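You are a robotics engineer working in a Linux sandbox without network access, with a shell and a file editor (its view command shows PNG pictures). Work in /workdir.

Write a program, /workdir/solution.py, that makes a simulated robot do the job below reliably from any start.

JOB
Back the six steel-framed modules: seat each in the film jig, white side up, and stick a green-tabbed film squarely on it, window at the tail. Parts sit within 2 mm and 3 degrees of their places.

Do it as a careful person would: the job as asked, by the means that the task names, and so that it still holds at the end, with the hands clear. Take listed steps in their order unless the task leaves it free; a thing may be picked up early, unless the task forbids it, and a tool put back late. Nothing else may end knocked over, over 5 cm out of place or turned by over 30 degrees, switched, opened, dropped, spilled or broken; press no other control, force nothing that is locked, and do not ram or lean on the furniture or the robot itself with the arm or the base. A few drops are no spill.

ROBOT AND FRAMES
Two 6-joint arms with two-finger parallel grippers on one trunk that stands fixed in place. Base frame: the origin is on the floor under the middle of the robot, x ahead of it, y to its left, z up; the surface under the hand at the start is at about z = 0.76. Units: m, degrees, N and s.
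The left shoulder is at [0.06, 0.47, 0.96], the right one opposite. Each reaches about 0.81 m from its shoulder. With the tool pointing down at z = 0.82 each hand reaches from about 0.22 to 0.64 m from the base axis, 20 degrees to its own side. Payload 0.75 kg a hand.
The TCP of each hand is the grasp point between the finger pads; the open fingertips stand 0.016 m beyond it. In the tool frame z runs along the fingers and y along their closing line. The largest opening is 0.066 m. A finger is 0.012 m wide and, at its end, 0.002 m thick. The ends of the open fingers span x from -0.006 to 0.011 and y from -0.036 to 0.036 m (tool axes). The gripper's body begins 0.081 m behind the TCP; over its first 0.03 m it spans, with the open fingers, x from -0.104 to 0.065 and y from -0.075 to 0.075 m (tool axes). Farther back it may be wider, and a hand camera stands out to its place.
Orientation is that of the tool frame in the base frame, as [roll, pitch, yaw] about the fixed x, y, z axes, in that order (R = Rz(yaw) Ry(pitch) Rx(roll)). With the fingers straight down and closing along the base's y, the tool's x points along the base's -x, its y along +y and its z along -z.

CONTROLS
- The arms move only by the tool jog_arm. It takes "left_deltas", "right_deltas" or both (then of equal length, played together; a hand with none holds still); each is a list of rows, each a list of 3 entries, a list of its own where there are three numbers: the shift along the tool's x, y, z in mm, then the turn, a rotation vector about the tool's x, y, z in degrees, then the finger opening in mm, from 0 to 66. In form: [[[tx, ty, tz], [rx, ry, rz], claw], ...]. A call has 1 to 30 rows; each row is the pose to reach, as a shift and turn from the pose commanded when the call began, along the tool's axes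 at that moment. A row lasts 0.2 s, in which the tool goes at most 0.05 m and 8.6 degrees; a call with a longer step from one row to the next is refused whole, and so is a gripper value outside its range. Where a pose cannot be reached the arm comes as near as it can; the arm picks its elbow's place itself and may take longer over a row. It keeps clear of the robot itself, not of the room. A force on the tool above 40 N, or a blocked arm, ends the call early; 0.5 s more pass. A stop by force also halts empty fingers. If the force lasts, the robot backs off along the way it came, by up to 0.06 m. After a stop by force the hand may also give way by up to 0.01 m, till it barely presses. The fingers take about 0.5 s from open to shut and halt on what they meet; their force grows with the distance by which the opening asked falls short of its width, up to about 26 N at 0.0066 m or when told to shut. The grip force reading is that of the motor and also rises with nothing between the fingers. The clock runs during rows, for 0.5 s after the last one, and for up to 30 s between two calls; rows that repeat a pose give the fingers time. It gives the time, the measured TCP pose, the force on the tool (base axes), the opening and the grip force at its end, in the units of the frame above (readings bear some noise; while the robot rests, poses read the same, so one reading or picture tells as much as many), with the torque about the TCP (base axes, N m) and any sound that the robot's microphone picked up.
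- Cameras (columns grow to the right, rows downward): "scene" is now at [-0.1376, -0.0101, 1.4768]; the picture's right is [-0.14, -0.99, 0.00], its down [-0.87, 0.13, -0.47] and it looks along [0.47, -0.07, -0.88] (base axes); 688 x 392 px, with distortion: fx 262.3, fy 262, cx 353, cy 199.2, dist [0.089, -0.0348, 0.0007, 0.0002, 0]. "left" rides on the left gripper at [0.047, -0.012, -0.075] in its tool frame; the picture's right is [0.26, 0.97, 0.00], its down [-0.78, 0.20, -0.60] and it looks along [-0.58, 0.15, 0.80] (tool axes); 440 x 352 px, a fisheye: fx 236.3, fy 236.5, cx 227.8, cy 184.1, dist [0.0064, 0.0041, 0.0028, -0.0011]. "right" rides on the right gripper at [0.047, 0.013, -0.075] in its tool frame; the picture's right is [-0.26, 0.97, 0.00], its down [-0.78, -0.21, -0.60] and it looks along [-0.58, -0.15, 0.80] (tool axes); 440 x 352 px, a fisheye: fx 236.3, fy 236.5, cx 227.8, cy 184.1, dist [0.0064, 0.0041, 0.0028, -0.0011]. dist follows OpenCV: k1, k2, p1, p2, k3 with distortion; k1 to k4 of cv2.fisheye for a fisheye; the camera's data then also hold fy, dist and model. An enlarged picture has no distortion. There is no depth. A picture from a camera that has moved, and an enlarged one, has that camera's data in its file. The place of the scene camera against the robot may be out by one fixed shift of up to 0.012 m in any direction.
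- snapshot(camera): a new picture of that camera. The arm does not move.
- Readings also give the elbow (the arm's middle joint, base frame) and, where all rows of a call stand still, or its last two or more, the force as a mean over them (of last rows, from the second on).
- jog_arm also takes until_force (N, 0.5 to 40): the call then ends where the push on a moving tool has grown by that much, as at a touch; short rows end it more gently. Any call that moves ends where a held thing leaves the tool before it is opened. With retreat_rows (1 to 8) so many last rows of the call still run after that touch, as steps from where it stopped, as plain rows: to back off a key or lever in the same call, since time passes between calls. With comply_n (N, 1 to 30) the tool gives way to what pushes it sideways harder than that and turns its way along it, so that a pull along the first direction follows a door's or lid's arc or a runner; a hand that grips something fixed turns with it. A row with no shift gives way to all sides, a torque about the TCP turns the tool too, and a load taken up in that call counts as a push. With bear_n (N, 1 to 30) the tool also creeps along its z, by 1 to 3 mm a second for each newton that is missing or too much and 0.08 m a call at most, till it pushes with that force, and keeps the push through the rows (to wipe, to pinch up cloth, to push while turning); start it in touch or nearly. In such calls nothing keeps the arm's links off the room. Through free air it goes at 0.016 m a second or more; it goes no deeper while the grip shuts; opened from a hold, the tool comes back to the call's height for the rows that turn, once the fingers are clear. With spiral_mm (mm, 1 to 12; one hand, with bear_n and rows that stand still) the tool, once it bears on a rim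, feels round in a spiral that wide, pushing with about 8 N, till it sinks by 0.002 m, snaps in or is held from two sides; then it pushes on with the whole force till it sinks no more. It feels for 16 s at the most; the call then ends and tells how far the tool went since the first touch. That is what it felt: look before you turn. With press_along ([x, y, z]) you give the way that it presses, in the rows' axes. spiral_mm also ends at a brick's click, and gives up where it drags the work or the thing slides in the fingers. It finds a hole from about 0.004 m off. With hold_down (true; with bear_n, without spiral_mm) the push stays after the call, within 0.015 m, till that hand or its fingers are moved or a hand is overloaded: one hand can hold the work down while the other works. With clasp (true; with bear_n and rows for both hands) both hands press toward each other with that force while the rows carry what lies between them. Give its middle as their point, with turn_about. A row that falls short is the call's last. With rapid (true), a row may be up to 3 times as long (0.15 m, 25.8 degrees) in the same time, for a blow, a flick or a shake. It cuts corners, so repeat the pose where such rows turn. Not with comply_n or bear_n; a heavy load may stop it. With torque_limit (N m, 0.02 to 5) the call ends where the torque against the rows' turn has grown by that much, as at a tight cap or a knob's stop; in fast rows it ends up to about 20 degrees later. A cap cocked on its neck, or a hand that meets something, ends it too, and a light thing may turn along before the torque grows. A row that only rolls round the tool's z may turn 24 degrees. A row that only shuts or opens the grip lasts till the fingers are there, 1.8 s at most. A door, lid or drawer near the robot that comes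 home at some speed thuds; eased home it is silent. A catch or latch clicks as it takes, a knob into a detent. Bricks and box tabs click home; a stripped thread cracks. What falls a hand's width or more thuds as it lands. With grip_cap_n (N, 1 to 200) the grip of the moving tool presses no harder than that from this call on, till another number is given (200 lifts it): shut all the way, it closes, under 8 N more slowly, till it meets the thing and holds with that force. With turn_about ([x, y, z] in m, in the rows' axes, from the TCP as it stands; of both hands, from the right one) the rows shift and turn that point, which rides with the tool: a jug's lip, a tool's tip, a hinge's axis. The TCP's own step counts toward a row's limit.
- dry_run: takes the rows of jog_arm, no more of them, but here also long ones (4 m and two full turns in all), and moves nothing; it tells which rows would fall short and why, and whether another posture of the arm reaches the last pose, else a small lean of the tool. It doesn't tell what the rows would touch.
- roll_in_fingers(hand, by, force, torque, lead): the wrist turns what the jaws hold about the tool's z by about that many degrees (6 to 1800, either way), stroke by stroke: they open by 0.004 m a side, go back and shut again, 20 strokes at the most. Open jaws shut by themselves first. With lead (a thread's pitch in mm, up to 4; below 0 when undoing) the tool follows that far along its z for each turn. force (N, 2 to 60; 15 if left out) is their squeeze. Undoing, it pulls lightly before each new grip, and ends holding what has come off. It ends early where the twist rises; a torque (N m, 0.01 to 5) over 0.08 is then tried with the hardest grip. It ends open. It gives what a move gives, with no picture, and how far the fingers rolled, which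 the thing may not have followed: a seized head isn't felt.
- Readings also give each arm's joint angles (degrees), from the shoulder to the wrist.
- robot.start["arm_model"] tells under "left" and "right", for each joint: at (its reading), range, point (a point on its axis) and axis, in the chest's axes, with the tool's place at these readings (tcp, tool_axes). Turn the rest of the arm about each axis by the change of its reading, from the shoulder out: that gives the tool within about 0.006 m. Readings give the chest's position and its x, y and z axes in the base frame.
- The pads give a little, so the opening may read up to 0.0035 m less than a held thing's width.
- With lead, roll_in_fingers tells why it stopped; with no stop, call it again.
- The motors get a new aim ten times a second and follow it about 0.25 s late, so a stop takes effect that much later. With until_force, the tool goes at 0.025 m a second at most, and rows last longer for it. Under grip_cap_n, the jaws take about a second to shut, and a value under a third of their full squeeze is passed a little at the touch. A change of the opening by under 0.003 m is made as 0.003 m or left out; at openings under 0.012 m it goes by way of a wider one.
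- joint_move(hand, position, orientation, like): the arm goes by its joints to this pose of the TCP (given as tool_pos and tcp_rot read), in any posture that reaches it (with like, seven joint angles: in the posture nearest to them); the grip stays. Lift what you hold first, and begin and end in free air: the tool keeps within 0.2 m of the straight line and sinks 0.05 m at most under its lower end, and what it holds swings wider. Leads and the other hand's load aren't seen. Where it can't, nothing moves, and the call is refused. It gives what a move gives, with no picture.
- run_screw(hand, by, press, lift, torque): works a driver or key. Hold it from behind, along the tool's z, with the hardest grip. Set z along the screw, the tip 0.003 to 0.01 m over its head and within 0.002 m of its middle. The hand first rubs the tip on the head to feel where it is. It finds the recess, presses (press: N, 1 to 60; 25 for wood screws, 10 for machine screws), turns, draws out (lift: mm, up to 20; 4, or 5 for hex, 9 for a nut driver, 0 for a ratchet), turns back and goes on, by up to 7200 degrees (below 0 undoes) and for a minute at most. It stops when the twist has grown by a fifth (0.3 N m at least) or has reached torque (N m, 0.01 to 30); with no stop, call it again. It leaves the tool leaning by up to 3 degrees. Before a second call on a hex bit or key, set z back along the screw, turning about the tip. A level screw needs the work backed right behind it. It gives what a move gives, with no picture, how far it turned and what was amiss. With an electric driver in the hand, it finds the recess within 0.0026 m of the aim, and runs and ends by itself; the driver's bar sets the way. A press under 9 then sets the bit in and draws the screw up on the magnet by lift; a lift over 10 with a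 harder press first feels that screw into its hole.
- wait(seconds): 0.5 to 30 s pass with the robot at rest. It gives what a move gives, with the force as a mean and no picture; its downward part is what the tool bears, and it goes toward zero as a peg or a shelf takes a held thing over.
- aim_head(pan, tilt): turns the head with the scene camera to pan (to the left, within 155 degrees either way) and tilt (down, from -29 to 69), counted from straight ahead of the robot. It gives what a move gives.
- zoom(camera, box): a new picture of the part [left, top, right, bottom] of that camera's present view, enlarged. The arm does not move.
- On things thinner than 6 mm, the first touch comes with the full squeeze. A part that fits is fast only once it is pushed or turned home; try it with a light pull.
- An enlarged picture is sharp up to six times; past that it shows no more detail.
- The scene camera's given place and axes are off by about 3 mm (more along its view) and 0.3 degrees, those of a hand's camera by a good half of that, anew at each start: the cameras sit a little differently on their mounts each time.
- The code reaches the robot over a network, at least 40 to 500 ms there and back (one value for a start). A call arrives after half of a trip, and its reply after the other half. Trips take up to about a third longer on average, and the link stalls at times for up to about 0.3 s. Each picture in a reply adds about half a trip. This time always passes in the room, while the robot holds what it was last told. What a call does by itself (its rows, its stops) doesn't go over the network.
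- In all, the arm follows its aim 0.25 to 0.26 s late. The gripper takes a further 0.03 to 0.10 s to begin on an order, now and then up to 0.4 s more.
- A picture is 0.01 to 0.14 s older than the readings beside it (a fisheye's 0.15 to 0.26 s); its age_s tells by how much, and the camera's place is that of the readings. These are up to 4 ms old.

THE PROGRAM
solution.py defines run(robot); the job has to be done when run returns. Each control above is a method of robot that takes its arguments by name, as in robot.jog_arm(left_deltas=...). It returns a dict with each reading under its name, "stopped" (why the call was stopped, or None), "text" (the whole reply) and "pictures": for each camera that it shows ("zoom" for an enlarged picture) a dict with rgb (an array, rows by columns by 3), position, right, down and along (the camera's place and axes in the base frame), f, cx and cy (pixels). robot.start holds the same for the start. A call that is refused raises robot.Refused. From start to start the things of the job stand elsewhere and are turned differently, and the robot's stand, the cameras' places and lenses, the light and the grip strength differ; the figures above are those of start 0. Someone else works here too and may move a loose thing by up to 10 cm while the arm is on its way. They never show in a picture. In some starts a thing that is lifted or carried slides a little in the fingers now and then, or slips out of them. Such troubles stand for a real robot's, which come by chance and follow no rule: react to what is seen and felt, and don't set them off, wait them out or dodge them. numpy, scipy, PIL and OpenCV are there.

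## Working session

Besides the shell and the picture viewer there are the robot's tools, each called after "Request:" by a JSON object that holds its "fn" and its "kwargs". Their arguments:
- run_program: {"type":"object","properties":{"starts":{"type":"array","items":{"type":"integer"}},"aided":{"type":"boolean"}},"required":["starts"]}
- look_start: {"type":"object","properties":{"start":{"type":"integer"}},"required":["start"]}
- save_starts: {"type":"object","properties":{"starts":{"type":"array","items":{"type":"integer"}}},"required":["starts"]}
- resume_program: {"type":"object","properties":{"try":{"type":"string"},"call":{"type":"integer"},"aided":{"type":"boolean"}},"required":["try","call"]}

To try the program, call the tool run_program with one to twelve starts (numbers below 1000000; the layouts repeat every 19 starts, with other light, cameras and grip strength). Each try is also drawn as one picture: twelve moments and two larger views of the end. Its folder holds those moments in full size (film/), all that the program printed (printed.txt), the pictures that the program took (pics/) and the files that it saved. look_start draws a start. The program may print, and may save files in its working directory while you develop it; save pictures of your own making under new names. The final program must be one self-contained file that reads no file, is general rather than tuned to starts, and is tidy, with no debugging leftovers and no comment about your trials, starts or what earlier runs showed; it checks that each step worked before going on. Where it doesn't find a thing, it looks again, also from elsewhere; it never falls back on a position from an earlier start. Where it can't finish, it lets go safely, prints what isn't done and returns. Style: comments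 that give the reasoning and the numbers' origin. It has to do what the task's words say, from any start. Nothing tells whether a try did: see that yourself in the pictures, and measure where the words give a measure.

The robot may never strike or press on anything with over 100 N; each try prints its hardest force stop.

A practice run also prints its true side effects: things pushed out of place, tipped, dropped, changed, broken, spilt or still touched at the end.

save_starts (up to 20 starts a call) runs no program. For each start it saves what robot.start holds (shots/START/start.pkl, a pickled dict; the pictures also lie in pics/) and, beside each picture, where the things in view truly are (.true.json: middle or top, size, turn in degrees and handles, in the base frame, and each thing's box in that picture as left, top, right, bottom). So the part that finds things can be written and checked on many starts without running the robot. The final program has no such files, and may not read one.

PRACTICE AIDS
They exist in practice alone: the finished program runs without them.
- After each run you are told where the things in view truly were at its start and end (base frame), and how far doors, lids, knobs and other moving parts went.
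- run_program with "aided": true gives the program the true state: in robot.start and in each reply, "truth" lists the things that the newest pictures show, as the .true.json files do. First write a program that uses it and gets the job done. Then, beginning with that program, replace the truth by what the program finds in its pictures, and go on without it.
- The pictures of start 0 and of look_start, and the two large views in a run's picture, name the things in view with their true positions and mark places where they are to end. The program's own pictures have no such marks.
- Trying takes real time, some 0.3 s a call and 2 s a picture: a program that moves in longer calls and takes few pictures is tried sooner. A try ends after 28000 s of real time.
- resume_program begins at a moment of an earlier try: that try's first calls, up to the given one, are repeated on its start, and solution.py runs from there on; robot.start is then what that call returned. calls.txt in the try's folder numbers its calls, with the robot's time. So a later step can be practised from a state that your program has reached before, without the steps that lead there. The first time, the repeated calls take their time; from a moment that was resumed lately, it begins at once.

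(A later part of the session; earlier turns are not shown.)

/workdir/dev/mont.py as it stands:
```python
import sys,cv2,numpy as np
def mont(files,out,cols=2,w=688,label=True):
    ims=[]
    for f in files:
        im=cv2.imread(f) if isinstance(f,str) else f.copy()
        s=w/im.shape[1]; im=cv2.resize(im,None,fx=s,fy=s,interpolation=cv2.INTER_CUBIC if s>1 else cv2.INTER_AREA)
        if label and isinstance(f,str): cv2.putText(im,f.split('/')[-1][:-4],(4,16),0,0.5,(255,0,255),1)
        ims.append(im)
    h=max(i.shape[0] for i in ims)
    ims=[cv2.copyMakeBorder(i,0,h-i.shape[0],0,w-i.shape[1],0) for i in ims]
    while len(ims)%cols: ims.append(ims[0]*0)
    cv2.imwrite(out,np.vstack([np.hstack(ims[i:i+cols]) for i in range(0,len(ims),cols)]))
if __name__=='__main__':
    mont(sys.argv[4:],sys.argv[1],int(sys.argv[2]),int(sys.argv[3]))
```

View /workdir/runs/023_start3/o003_survey.jpg

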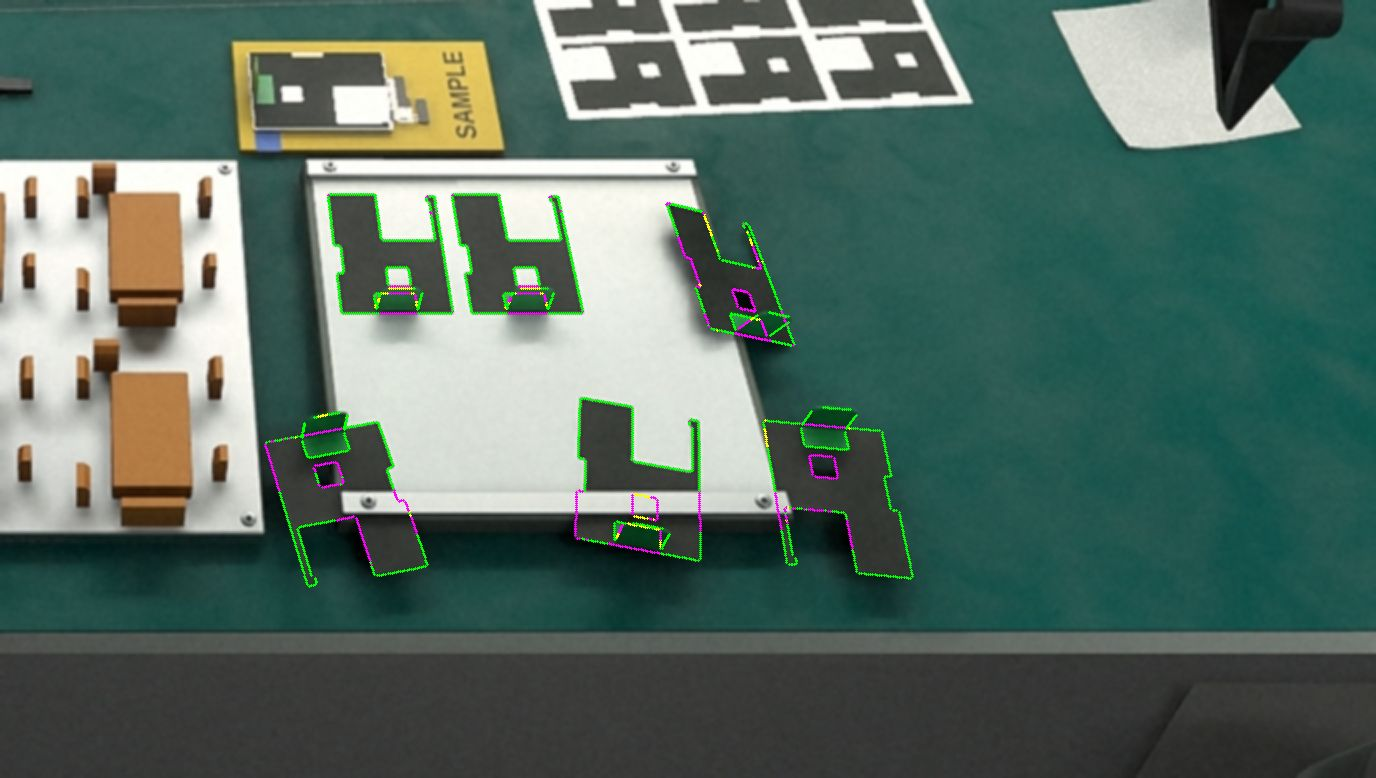

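```bash
cd /workdir/runs/023_start3; python3 ../../dev/mont.py /workdir/v/a.png 3 560 o085* o091* o143* o144* o150* o151*
```

```text
(no output)
```

View /workdir/v/a.png

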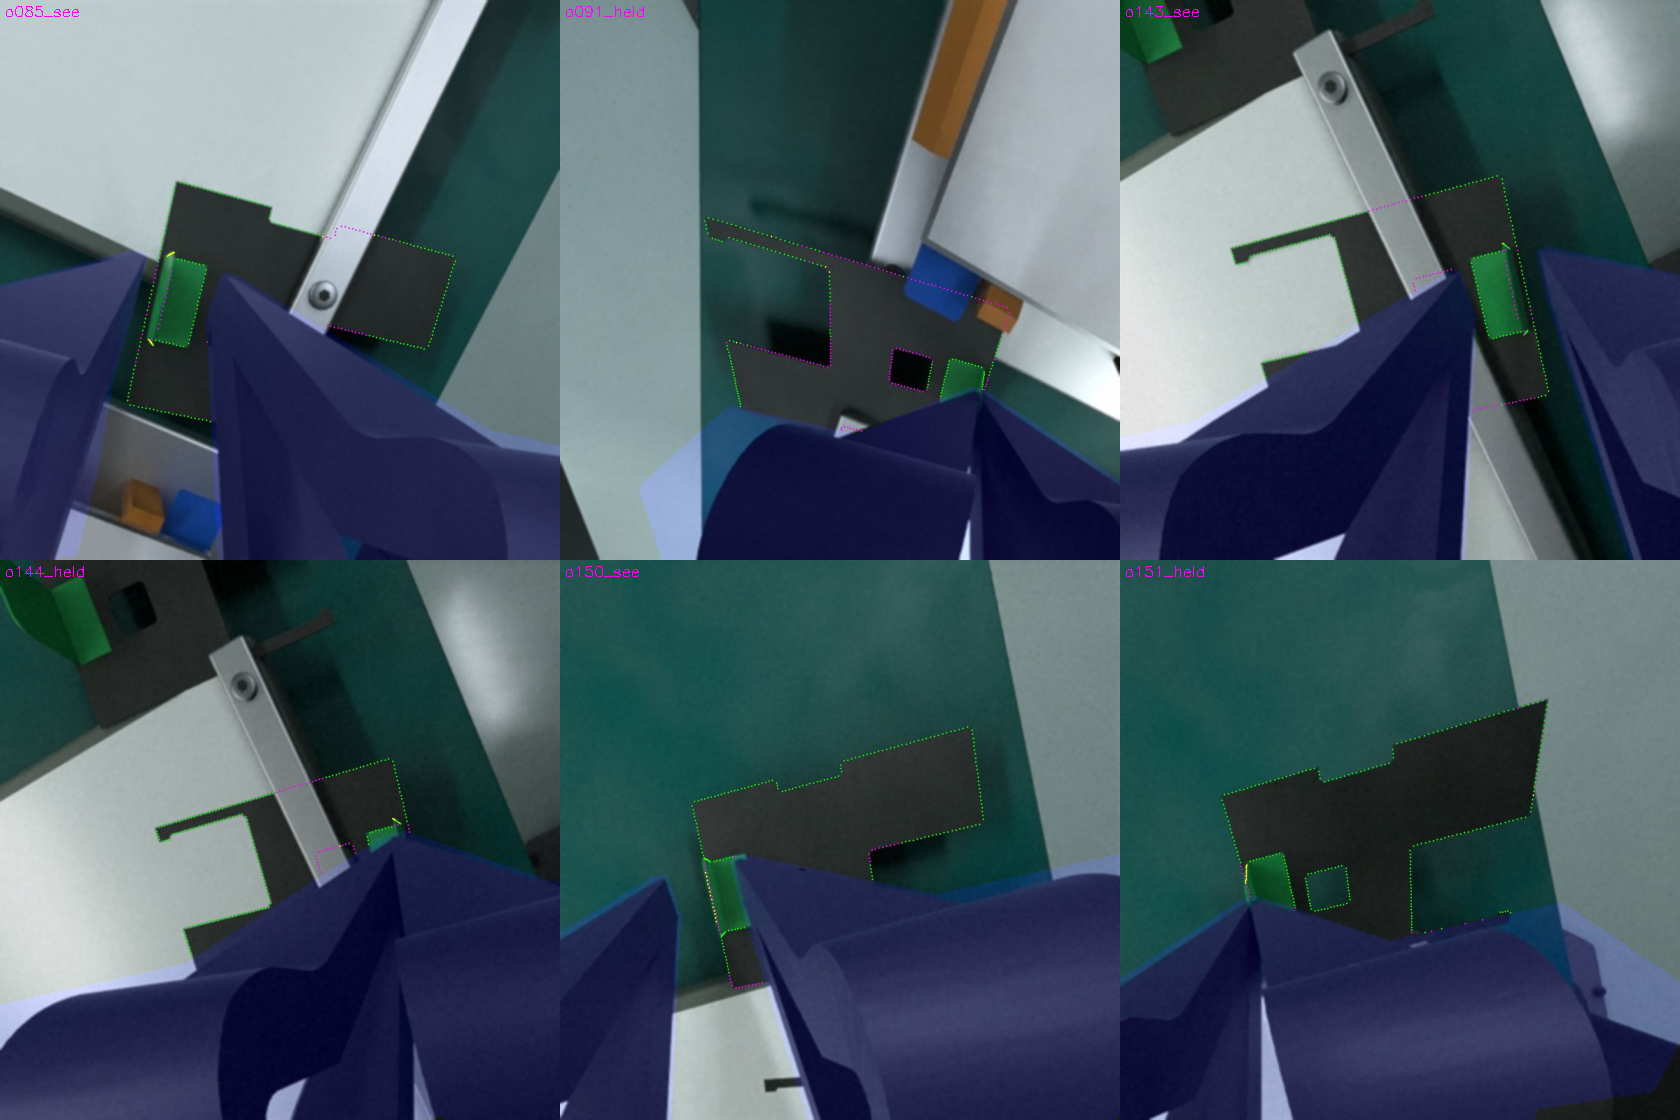

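```bash
cd /workdir; ls; wc -l src/* dev/*; ls runs | tail -8
```

```text
__pycache__
build.sh
dev
old
pics
runs
shots
solution.py
src
start0
v
     96 src/1_geometry.py
    284 src/2_shapes.py
    201 src/3_vision.py
    301 src/4_arm.py
    126 src/5_survey.py
    305 src/6_plan.py
    197 src/7_hand.py
    123 src/8_job.py
     28 dev/base.py
    105 dev/calib_jig.py
     75 dev/calib_part.py
     27 dev/devhead.py
     33 dev/exp1.py
      6 dev/exp2.py
     26 dev/exp3.py
     39 dev/exp4.py
     42 dev/exp5.py
     49 dev/exp6.py
     18 dev/exp7.py
     30 dev/expc.py
     16 dev/fake.py
     35 dev/geo.py
    122 dev/hooks.py
     41 dev/jig.pkl
     24 dev/kin.py
     27 dev/lib.py
     14 dev/mont.py
     11 dev/plot.py
  14011 dev/survey0.pkl
     19 dev/t1.py
     13 dev/t2.py
     32 dev/t3.py
     10 dev/t4.py
     14 dev/t5.py
     12 dev/t6.py
     25 dev/t7.py
  16537 total
014_start0
017_start0
018_start7
019_start0
020_start0
021_start0
022_start0
023_start3
```

```bash
cd /workdir; cat src/1_geometry.py src/2_shapes.py src/3_vision.py
```

```text
import heapq
import itertools

import cv2
import numpy as np
from scipy.spatial.transform import Rotation

MM = 0.001
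DEG = np.pi / 180


class Trouble(Exception):
    """A step did not work. The job goes on from a fresh look at the bench."""


# ---------------------------------------------------------------- poses
# A pose is a 4 x 4 matrix; a twist is a small shift and turn in a pose's own axes.

def pose(position=(0, 0, 0), turn=(0, 0, 0)):
    """One pose, or one for each row of positions or rotation vectors."""
    position, turn = np.array(position, float), np.array(turn, float)
    result = np.zeros(np.broadcast(position, turn).shape[:-1] + (4, 4))
    result[..., :3, :3] = Rotation.from_rotvec(turn).as_matrix()
    result[..., :3, 3], result[..., 3, 3] = position, 1
    return result


def level(position, yaw):
    return pose(position, (0, 0, yaw))


def from_axes(position, axes):
    """The pose with these (rounded) x, y and z axes."""
    u, _, v = np.linalg.svd(np.array(axes, float).T)
    result = pose(position)
    result[:3, :3] = u @ v
    return result


def inverse(T):
    return np.linalg.inv(T)


def apply(T, points):
    """Carries points by one pose, or by each of a row of poses."""
    shift = T[:3, 3] if T.ndim == 2 else T[:, None, :3, 3]
    return np.asarray(points, float) @ np.swapaxes(T[..., :3, :3], -1, -2) + shift


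def twisted(T, twist):
    return T @ pose(twist[..., :3], twist[..., 3:])


def twist_between(A, B):
    """The twist that takes A to B."""
    step = inverse(A) @ B
    return np.concatenate([step[..., :3, 3],
                           Rotation.from_matrix(step[..., :3, :3]).as_rotvec()], axis=-1)


def turned_about(point_mm, turn):
    return pose(np.array(point_mm) * MM, turn) @ pose(-np.array(point_mm) * MM)


def adjoint(T):
    """Carries a twist from T's own axes to those that T is given in."""
    R, p = T[:3, :3], T[:3, 3]
    return np.block([[R, np.cross(p, R.T).T], [np.zeros((3, 3)), R]])


def raised(T, height):
    return pose(np.multiply.outer(height, (0, 0, 1))) @ T


def yaw_of(T):
    return np.arctan2(T[1, 0], T[0, 0])


def tilt_of(T):
    return np.arccos(np.clip(T[2, 2], -1, 1))


def norm(vectors):
    return np.linalg.norm(vectors, axis=-1)


def apart(A, B):
    """The distance between two poses, seen from above."""
    return norm(A[..., :2, 3] - B[..., :2, 3])


def spread(shift_mm, turn_deg):
    """Covariance of a twist, from standard deviations (one number or three)."""
    return np.diag(np.r_[np.ones(3) * shift_mm * MM, np.ones(3) * turn_deg * DEG] ** 2)


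# ---------------------------------------------------------------- the things' shapes
# Sizes are in mm, measured in close pictures from several sides. Every part has its origin
# in the middle of its top, x toward the module's tail (the film's window) and z up.

def box(x, y, z):
    return np.array(list(itertools.product(x, y, z)), float) * MM


def rectangle(x, y, z=0):
    return [(x[0], y[0], z), (x[1], y[0], z), (x[1], y[1], z), (x[0], y[1], z)]


class Shape:
    """Coloured outlines for the exact fit, and coloured spots for the first search."""

    def __init__(self):
        self.lines, self.spots = [], []

    def line(self, a, b, inward, colour, faces=None, weight=1.0):
        """An edge with its colour on the inward side. With the normals of the two faces
        that meet in it, it counts only where it is part of the silhouette."""
        faces = [(0, 0, 1), (0, 0, -1)] if faces is None else faces
        self.lines.append((np.array(a) * MM, np.array(b) * MM, inward, faces, colour, weight))

    def outline(self, corners, colour, skip=(), weight=1.0):
        """A level polygon that has its colour on the left of the way round."""
        corners = np.array(corners, float)
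        for i, (a, b) in enumerate(zip(corners, np.roll(corners, -1, axis=0))):
            if i not in skip:
                self.line(a, b, np.cross((0, 0, 1), b - a), colour, weight=weight)

    def prism(self, base, top, colour, open_top=False):
        """A convex solid between two polygons with matching corners."""
        base, top = np.array(base, float), np.array(top, float)
        middle, count = np.vstack([base, top]).mean(axis=0), len(base)

        def normal(a, b, c):
            n = np.cross(b - a, c - a)
            return n * np.sign(n @ (a - middle))

        sides = [normal(base[i], base[(i + 1) % count], top[i]) for i in range(count)]
        for i in range(count):
            edges = [(base[i], top[i], sides[i - 1])]
            for end in (base,) if open_top else (base, top):
                edges.append((end[i], end[(i + 1) % count], normal(*end[:3])))
            for a, b, other in edges:
                self.line(a, b, middle - a, colour, [sides[i], other])

    def patch(self, points, colour, weight):
        """Points that show this colour (weight > 0) or do not (weight < 0)."""
        self.spots.append((np.array(points, float) * MM, colour, weight))

    def finish(self, pitch_mm):
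        """Samples the edges, leaving out the rounded half millimetre at each corner."""
        samples = []
        for a, b, inward, faces, colour, weight in self.lines:
            length = np.linalg.norm(b - a)
            count = max(1, int(round(length / (pitch_mm * MM))))
            for at in 0.5 * MM + (np.arange(count) + 0.5) / count * (length - MM):
                along = (b - a) / length
                samples.append((a + at * along, along, inward / np.linalg.norm(inward),
                                faces, colour, weight))
        (self.points, self.along, self.inward, self.faces, self.colour,
         self.weight) = map(np.array, zip(*samples))
        self.pitch = pitch_mm * MM
        return self


def grid(x, y, z=0, step=4):
    """Points that fill a level rectangle."""
    axes = [np.linspace(*span, max(1, int(round((span[1] - span[0]) / step)) + 1))
            for span in (x, y)]
    return [(a, b, z) for a in axes[0] for b in axes[1]]


def ring(x, y, z=0, step=4):
    """Points along the rim of a level rectangle with these half sizes."""
    return np.array([p for p in grid((-x, x), (-y, y), z, step)
                     if abs(p[0]) == x or abs(p[1]) == y])


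MODULE_HALF = np.array([37.0, 27.5])
MODULE_THICK = 3.0 * MM


def module_shape():
    shape = Shape()
    x, y = (-MODULE_HALF[0], MODULE_HALF[0]), (-MODULE_HALF[1], MODULE_HALF[1])
    # The steel rim, 1 mm wide, looks anything from white to dark, so it counts less.
    shape.outline(rectangle(x, y), "light", weight=0.4)
    shape.outline(rectangle((-35.9, 36.6), (23.1, 26.2)), "yellow")
    shape.outline(rectangle((-36.4, -22.6), (-39.8, -28), -2.7), "blue", skip=(2,))
    shape.outline([(38.5, -21.5, -1.7), (48.5, -21.5, -1.7), (48.5, -11, -1.7),
                   (41.3, -11, -1.7), (41.3, 9.5, -1.7), (38.5, 9.5, -1.7)],
                  "orange", skip=(1, 5), weight=0.6)
    shape.patch(grid((-33, 33), (-24, 20), step=8), "light", 1.0)
    shape.patch(grid((-33, 33), (24.6, 24.6)), "yellow", 1.0)
    shape.patch(grid((-34, -25), (-38, -30), -2.7, 3), "blue", 1.0)
    shape.patch(grid((40, 47), (-19.5, -13), -1.7, 3), "orange", 0.5)
    shape.patch(grid((-33, 33), (31, 31), step=8) + grid((-17, 33), (-31, -31), step=8)
                + grid((-42, -42), (-24, 24), step=8), "light", -0.5)
    return shape.finish(1.0)


TAB_X, TAB_HALF_WIDTH, TAB_HEIGHT = -34.8, 10.0, 18.5


def film_shape():
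    shape = Shape()
    rim = [(-36.5, -27), (35.2, -27), (35.2, -22.8), (31.4, -22.8), (31.4, -24), (7.4, -24),
           (7.4, 3), (36.5, 3), (36.5, 27), (4.1, 27), (4.1, 23.6), (-12.8, 23.6),
           (-12.8, 27), (-36.5, 27)]
    shape.outline([(x, y, 0) for x, y in rim], "black", skip=(3,))
    shape.outline(rectangle((-20.5, -9.4), (-8.6, 2.6))[::-1], "black")
    y, top = TAB_HALF_WIDTH, TAB_HEIGHT
    shape.outline(rectangle((TAB_X, -24.9), (-y, y)), "green", skip=(3,))
    for a, b, inward in [((-y, 1), (-y, top - 3), (0, 1, 0)), ((y, 1), (y, top - 3), (0, -1, 0)),
                         ((3 - y, top), (y - 3, top), (0, 0, -1))]:
        shape.line((TAB_X, *a), (TAB_X, *b), np.array(inward), "green", weight=0.3)
    shape.patch(grid((-34, 34), (13, 21), step=6) + grid((-34, 5), (-24, -13), step=6)
                + grid((-6, 5), (-8, 8), step=6), "black", 1.5)
    shape.patch(grid((11, 35), (-20, 0), step=6) + grid((-17, -13), (-5, -1)), "black", -0.6)
    shape.patch(grid((-34, 34), (30, 30), step=6) + grid((-34, 34), (-30, -30), step=6)
                + grid((40, 40), (5, 25), step=6) + grid((-40, -40), (-25, 25), step=6),
                "black", -0.7)
    shape.patch(grid((-32, -27), (-8, 8)) + [(TAB_X, b, c) for b in (-7, 0, 7) for c in (5, 10, 15)],
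                "green", 0.8)
    return shape.finish(1.0)


# The jig's origin lies level with the tops of its six pedestals, 22 mm over the bench.
BENCH_Z = 0.76
JIG_Z = BENCH_Z + 22 * MM
NESTS = [(x * MM, y * MM) for x in (-53, 53) for y in (-88, 0, 88)]
PLATE, POST_TOP = ((-99.3, 113.3), (-137.3, 137.3)), 7.2
# Guide posts of a nest: the axis across them, their side, and their span along the other axis.
POSTS = [(1, 1, (-34, -22)), (1, 1, (22, 34)), (1, -1, (-21, -13)), (1, -1, (22, 34)),
         (0, -1, (-14, 14)), (0, 1, (14, 26))]
NEST_HALF = (37.35, 27.75)


def jig_shape():
    shape, floor, tops, gaps = Shape(), -11.75, [], []
    for x, y in np.array(NESTS) / MM:
        shift = np.array([x, y, 0])
        shape.prism(*(rectangle((-29.85, 29.85), (-17.85, 17.85), z) + shift
                      for z in (floor, -0.2)), "orange")
        for axis, side, span in POSTS:
            # 6 mm thick, with a lead-in of 2.5 mm over the top 3.7 mm.
            section = [(0, floor), (6.05, floor), (6.05, POST_TOP), (2.5, POST_TOP), (0, 3.5)]
            ends = np.array([[(side * (NEST_HALF[axis] + out), at, z) for out, z in section]
                             for at in span])
            ends = (ends[..., [1, 0, 2]] if axis else ends) + shift
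            shape.prism(*ends, "orange")
            tops += [ends[:, 2:].mean(axis=(0, 1)), ends.mean(axis=(0, 1))]
        shape.patch(grid((-26, 26), (-14, 14), step=13) + shift, "orange", 1 / 6)
        gaps += list(grid((0, 10), (-50, 50), floor, 10) + shift)
    shape.outline(rectangle(*PLATE, -12), "light", weight=0.5)
    shape.patch(tops, "orange", 1.0)
    shape.patch([p for p in gaps if abs((p[1] + 44) % 88 - 44) > 28], "orange", -1.0)
    return shape.finish(1.5)


JIG = jig_shape()


def jig_solids():
    solids = [box(*PLATE, (-22, -12))]
    for x, y in NESTS:
        solids.append(box((-30, 30), (-18, 18), (-12, 0)) + (x, y, 0))
        for axis, side, span in POSTS:
            across = side * (NEST_HALF[axis] + np.array([0, 6]))
            solids.append(box(*((span, across) if axis else (across, span)), (-12, POST_TOP))
                          + (x, y, 0))
    return solids


# A finger is a wedge with a slight toe-in. The middle of its 10 mm tip, in tool axes:
TIP = np.array([4.0, 0.0, 16.0]) * MM
FULL_OPENING = 66.0


def finger_section(opening_mm, side, back_mm):
    """The corners of a finger's cross-section, so far back from its tip."""
    x = (-0.9 - 0.35 * back_mm, 8.9 + 0.24 * back_mm)
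    y = side * (opening_mm / 2 + np.array([0.24 + 0.09 * back_mm, 2.0 + 0.35 * back_mm]))
    return rectangle(x, y, 16 - back_mm)


def finger_solids(opening_mm):
    """Each finger's wedge and its knuckle."""
    return [solid for side in (-1, 1) for solid in (
        np.vstack([finger_section(opening_mm, side, back) for back in (0, 70)]) * MM,
        box((24, 30.5), side * (opening_mm / 2 + np.array([4, 28])), (-50, -60)))]


def fingertips_shape(opening_mm):
    shape = Shape()
    for side in (-1, 1):
        shape.prism(finger_section(opening_mm, side, 0), finger_section(opening_mm, side, 25),
                    "black", open_top=True)
    return shape.finish(1.0)


def finger_points(openings_mm):
    """Points on the fingers' edges and faces, at these openings."""
    sections = np.array([finger_section(opening, side, back) for opening in openings_mm
                         for side in (-1, 1) for back in range(0, 64, 4)]) * MM
    return np.vstack([*sections, *(sections[:, ::2] + sections[:, 1::2]) / 2])


def body_points():
    """Points on the rest of the gripper: the fingers' rail, the camera, the bracket that stands
    out opposite to it, and the wrist. Each is a strip between two (x, z), with its half width."""
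    strips = [((-30, -81), (30, -81), 75), ((-30, -105), (30, -105), 75),
              ((-28, -54), (31, -50), 55), ((40, -78), (60, -68), 24), ((60, -68), (70, -82), 24),
              ((-40, -90), (-97, -104), 21), ((-97, -104), (-107, -108), 21),
              ((-107, -108), (-116, -134), 21), ((-45, -200), (45, -200), 45)]
    return np.array([(x, y, z) for a, b, half in strips
                     for x, z in np.linspace(a, b, int(norm(np.subtract(a, b)) / 14) + 2)
                     for y in np.linspace(-half, half, half // 7 + 1)]) * MM


BODY = body_points()
DOWN = pose(turn=(0, np.pi, 0))
# A tilt about the closing line takes the wrist toward the yaw's direction and so adds up to
# 0.16 m of reach. Above zero it brings the camera over the work, below zero down beside it.
TILTS = np.array([-30, -20, -10, 0, 10, 20, 27, 34, 40, 45, 50])


def hold(x, y, lowest_mm, yaw_deg, tilt_deg):
    """A pose of the tool, by where its fingertips are and how high their lower corner is."""
    z = lowest_mm + 5 * np.sin(abs(tilt_deg) * DEG)
    return (level(np.array([x, y, z]) * MM, yaw_deg * DEG) @ DOWN
            @ pose(turn=(0, tilt_deg * DEG, 0)) @ pose(-TIP))


def tilt_cost(tilt_deg):
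    """From upright to 27 degrees the camera sees best and the hand is well clear of the bench."""
    return max(-tilt_deg / 10, (tilt_deg - 27) / 10, abs(tilt_deg - 15) / 100)


# Poses that put the fingertips on a point; of equals, the one with the camera toward the robot.
POINTING, POINTING_COSTS = map(np.array, zip(*[
    (hold(0, 0, 0, yaw, tilt), tilt_cost(tilt) + abs(yaw) / 360)
    for yaw in range(-180, 180, 15) for tilt in TILTS]))


class Kind:
    """What sets modules and films apart. The grasps are poses of the tool in the part's axes,
    each with a cost; a grasp may be taken higher by the slack where something is in the way."""

    def __init__(self, name, shape, colour, tab_mm, usual_z, solids, claws, slack_mm, grasps):
        self.name, self.shape, self.colour, self.usual_z = name, shape, colour, usual_z
        self.tab, self.solids, self.slack = np.array(tab_mm) * MM, solids, slack_mm * MM
        self.opening, self.width, self.squeeze = claws
        self.grasps, self.grasp_costs = map(np.array, zip(*grasps))
        self.fingers = finger_points((self.opening, self.width))
        self.points = np.vstack([grid(*np.transpose([solid[0], solid[-1]])[:2] / MM,
                                      solid[0, 2] / MM, 7) for solid in solids]) * MM

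    def covers(self, T, points, margin):
        """Which points lie over or under such a part at T."""
        local = apply(inverse(T), points)[..., :2]
        return np.any([((local > solid[0, :2] - margin) & (local < solid[-1, :2] + margin)).all(-1)
                       for solid in self.solids], axis=0)


# A module is taken by its long edges, between the posts, the tips 3.5 mm under its bottom.
# Asking for 10 mm less than its width gives nearly the full squeeze.
MODULE = Kind("module", module_shape(), "blue", (-29.5, -34, -2.7), BENCH_Z + 20 * MM,
              [box((-37, 37), (-27.5, 27.5), (-3, 0)), box((-37, -22), (-40, -27), (-3, -2)),
               box((37, 57), (-22, 10), (-3, -1))], (FULL_OPENING, 55, 45), 2.5,
              [(hold(x, 0, -6.5, yaw, tilt), tilt_cost(tilt) + abs(x - 2) / 12)
               for x in (-16, -8, 2, 8, 14) for yaw in (0, 180) for tilt in TILTS])
# A film is pinched by its upright tab, high enough to clear the posts, and never by its glue.
FILM = Kind("film", film_shape(), "green", (-33.5, 0, 7), BENCH_Z + 14 * MM,
            [box((-36.5, 36.5), (-27, 27), (0, 0.2)), box((-36, -34), (-10, 10), (0, TAB_HEIGHT))],
            (16, 0, 0), 4,
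            [(hold(TAB_X, -side * 3 * np.sin(tilt * DEG), 6, side * 90, tilt), tilt_cost(tilt))
             for side in (-1, 1) for tilt in TILTS])
KINDS = (MODULE, FILM)


# ---------------------------------------------------------------- seeing

# A fixed cloud of 150 twists of unit spread; the first is none.
SCATTER = np.random.default_rng(0).normal(size=(150, 6)) * (np.arange(150) > 0)[:, None]


def ramp(value, low, high):
    return np.clip((value - low) / (high - low), 0, 1)


def camera_of(picture):
    return from_axes(picture["position"], [picture[axis] for axis in ("right", "down", "along")])


def window(picture, local):
    """The box of a camera's whole picture that holds these points, given in its own axes."""
    aside = norm(local[:, :2]) + 1e-9
    angle = np.arctan2(aside, local[:, 2])
    radius = angle if picture["model"] == "fisheye" else np.tan(np.minimum(angle, 1.0))
    radius = radius * (1 + picture["dist"][0] * radius ** 2 + picture["dist"][1] * radius ** 4)
    pixels = picture["f"] * local[:, :2] * (radius / aside)[:, None] + (picture["cx"], picture["cy"])
    size = np.array(picture["rgb"].shape[1::-1])
    low = np.clip(pixels.min(axis=0), 0, size - 40)
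    return [int(v) for v in (*low, *np.clip(pixels.max(axis=0), low + 40, size))]


def shifts(T, reach, step, yaws=(0,)):
    """A grid of poses about T: level shifts, and turns about its own z."""
    steps = np.arange(-round(reach / step), round(reach / step) + 1) * step
    moves = pose([(x, y, 0) for x in steps for y in steps])
    return np.concatenate([moves @ T @ level((0, 0, 0), yaw * DEG) for yaw in yaws])


class View:
    """An enlarged picture (these have no distortion) and the pose of its camera."""

    def __init__(self, picture):
        self.f, self.centre = picture["f"], np.array([picture["cx"], picture["cy"]])
        self.camera = camera_of(picture)
        self.rgb = cv2.GaussianBlur(picture["rgb"].astype(np.float32), (0, 0), 0.7)
        self.size = np.array(self.rgb.shape[1::-1])
        # For each pixel, the height under which all is hidden by something known.
        self.hidden = np.zeros(self.rgb.shape[:2], np.float32)
        self.colours = self._colours()

    def _colours(self):
        """How much each pixel looks like each colour, 0 to 1. Hues are ratios, taken after
        balancing on the palest pixels, so that light and colour cast matter little."""
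        rgb = cv2.GaussianBlur(self.rgb, (0, 0), 0.5)
        low, high = rgb.min(axis=2), rgb.max(axis=2)
        pale = (low > 0.7 * high) & (low > 110) & (high < 245)
        if pale.sum() > 500:
            white = np.median(rgb[pale], axis=0)
            rgb = rgb * (white.mean() / white)
        r, g, b = np.moveaxis(rgb, 2, 0)
        low, high = rgb.min(axis=2), rgb.max(axis=2)
        scale = high + 15
        grey = 1 - ramp((high - low) / scale, 0.2, 0.36)
        warm = ramp((r - b) / scale, 0.18, 0.34)
        reddish = ramp((r - g) / (np.abs(r - b) + 5), 0.26, 0.42)
        return {"orange": warm * reddish,
                "yellow": ramp((np.minimum(r, g) - b) / scale, 0.12, 0.28) * (1 - reddish),
                "blue": ramp((b - np.maximum(r, g)) / scale, 0.12, 0.26),
                "green": ramp((g - np.maximum(r, b)) / scale, 0.13, 0.27),
                "black": grey * (1 - ramp(high, 80, 125)),
                "light": np.maximum(grey, warm * (1 - reddish)) * ramp(high, 75, 125)}

    def project(self, points):
        """Pixels of points in the base frame; what is behind the camera falls far outside."""
        local = apply(inverse(self.camera), points)
        return self.f * local[..., :2] / np.maximum(local[..., 2:], 1e-4) + self.centre

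    def on_plane(self, pixel, z):
        ray = self.camera[:3, :3] @ np.r_[(np.asarray(pixel) - self.centre) / self.f, 1]
        return self.camera[:3, 3] + ray * (z - self.camera[2, 3]) / ray[2]

    def hide(self, points):
        """Marks what a convex thing with these corners covers, plus two pixels."""
        hull = cv2.convexHull(np.clip(self.project(points), -5000, 5000).astype(np.int32))
        mask = cv2.fillConvexPoly(np.zeros_like(self.hidden), hull, 1)
        cv2.polylines(mask, [hull], True, 1, 5)
        self.hidden = np.maximum(self.hidden, mask * np.float32(points[:, 2].max() + MM))

    def sample(self, image, pixels, outside=0):
        pixels = np.clip(pixels, -9, 9999).astype(np.float32)
        flat = pixels.reshape(-1, pixels.shape[-2], 2)
        values = np.concatenate([cv2.remap(image, flat[i:i + 30000], None, cv2.INTER_LINEAR,
                                           borderValue=outside)
                                 for i in range(0, len(flat), 30000)])
        return values.reshape(pixels.shape[:-1] + image.shape[2:])

    def shows(self, pixels, z):
        return self.sample(self.hidden, np.rint(pixels), outside=9) < z

    def share(self, colour, points):
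        """How much of these points shows the colour."""
        return self.sample(self.colours[colour], self.project(points)).mean(axis=-1)

    def blobs(self, colour, z):
        """The middles of the colour's patches, taken to lie at this height."""
        mask = cv2.morphologyEx(((self.colours[colour] > 0.4) & (self.hidden == 0)).astype(np.uint8),
                                cv2.MORPH_OPEN, np.ones((3, 3), np.uint8))
        middles = cv2.connectedComponentsWithStats(mask)[3][1:]
        return [self.on_plane(pixel, z) for pixel in middles]

    def match(self, shape, poses):
        """How well the shape's spots agree with the picture at each pose, -1 to 1."""
        score, total = 0, 0
        for points, colour, weight in shape.spots:
            points = apply(poses, points)
            pixels = self.project(points)
            agree = 2 * self.sample(self.colours[colour], pixels) - 1
            agree *= self.shows(pixels, points[..., 2])
            score, total = score + weight * agree.mean(axis=1), total + abs(weight)
        return score / total

    def search(self, shape, guesses, covariance):
        """The best match among the guesses, improved by scattered tries of shrinking size."""
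        best = guesses[self.match(shape, guesses).argmax()]
        scatter = SCATTER @ np.linalg.cholesky(covariance + 1e-12 * np.eye(6)).T
        for scale in (1, 1, 0.6, 0.6, 0.3):
            tries = twisted(best, scale * scatter)
            best = tries[self.match(shape, tries).argmax()]
        return best

    def _silhouette(self, shape, T):
        """The shape's edge samples in sight: indices, pixels, outward normals, spacing."""
        eye = apply(inverse(T), self.camera[:3, 3])
        facing = np.einsum("nfk,nk->nf", shape.faces, eye - shape.points)
        index = np.flatnonzero(facing[:, 0] * facing[:, 1] <= 0)
        points = apply(T, shape.points)
        index = index[self.shows(self.project(points), points[:, 2])[index]]
        pixels = self.project(points[index])
        along, inward = (self.project(apply(T, shape.points[index] + 1e-4 * way[index])) - pixels
                         for way in (shape.along, shape.inward))
        length = np.linalg.norm(along, axis=1) + 1e-9
        normals = along[:, ::-1] * (1, -1) / length[:, None]
        normals *= np.where((normals * inward).sum(axis=1) > 0, -1, 1)[:, None]
        return index, pixels, normals, length * shape.pitch / 1e-4

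    def _edges(self, pixels, z, normals, colours, reach):
        """How far along each normal its colour ends (pixels), and where it does at all.
        The colour picks the edge; the steepest change of the picture places it."""
        steps = np.arange(-reach - 2, reach + 2.01, 0.5)
        line = pixels[:, None] + steps[None, :, None] * normals[:, None]
        inside = np.zeros(line.shape[:2], np.float32)
        for colour in set(colours):
            inside[colours == colour] = self.sample(self.colours[colour], line[colours == colour])
        rgb = self.sample(self.rgb, line)
        slope = np.linalg.norm(np.gradient(rgb, axis=1), axis=2)
        ends = np.zeros_like(inside)
        ends[:, 4:-4] = inside[:, :-8] * (1 - inside[:, 8:])
        # The rim of the picture or of a hidden patch is no edge.
        ends *= cv2.erode(self.shows(line, z[:, None]).astype(np.uint8), np.ones((1, 5)))
        peak = (slope >= np.roll(slope, 1, axis=1)) & (slope > np.roll(slope, -1, axis=1))
        merit = ends * peak * np.sqrt(slope) * np.exp(-0.7 * (steps / reach) ** 2)
        best, row = np.clip(merit.argmax(axis=1), 1, len(steps) - 2), np.arange(len(pixels))
        before, at, after = (slope[row, best + i] for i in (-1, 0, 1))
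        fine = 0.25 * (before - after) / np.minimum(before - 2 * at + after, -1e-6)
        return steps[best] + np.clip(fine, -0.5, 0.5), (ends[row, best] > 0.3) & (at > 2)

    def fit(self, shape, start, expected, covariance, reach=10):
        """Moves the shape from start till its outlines lie on the picture's edges, weighed
        against the expected pose and its covariance. Edges far from the rest are ignored."""
        T, prior = start, np.linalg.inv(covariance)
        result = Fit(T, np.zeros((6, 6)), 0.0, 0.0)
        for reach in [r for r in (16, 10, 7, 5) if r <= reach] + [3.5, 2.5, 2.5]:
            index, pixels, normals, spacing = self._silhouette(shape, T)
            if len(index) < 10:
                break
            z = apply(T, shape.points[index])[:, 2]
            shift, found = self._edges(pixels, z, normals, shape.colour[index], reach)
            points, normals = shape.points[index][found], normals[found]
            goal = (pixels[found] + shift[found, None] * normals)
            length = (shape.weight[index] * spacing)[found]
            for _ in range(4):
                to_camera = inverse(self.camera) @ T
                local = apply(to_camera, points)
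                miss = ((goal - self.project(apply(T, points))) * normals).sum(axis=1)
                pull = np.c_[normals, -(normals * local[:, :2]).sum(axis=1) / local[:, 2]]
                pull = pull * self.f / local[:, 2:] @ to_camera[:3, :3]
                jacobian = np.c_[pull, np.cross(points, pull)]
                # An edge 60 pixels long is taken to be good to 0.3 pixels.
                weight = length / 60 / 0.3 ** 2 / (1 + (miss / (0.45 * reach)) ** 2) ** 2
                information = jacobian.T @ (jacobian * weight[:, None])
                T = twisted(T, np.linalg.solve(
                    information + prior,
                    jacobian.T @ (weight * miss) - prior @ twist_between(expected, T)))
            good = spacing[found][np.abs(miss) < 1].sum()
            result = Fit(T, information, good / spacing.sum(), good)
        return result


class Fit:
    """A fitted pose, what the picture tells about it (an inverse covariance), and how much
    of the outline in sight lies on edges: as a share and in pixels."""

    def __init__(self, T, information, share, length):
        self.pose, self.information, self.share, self.length = T, information, share, length
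```

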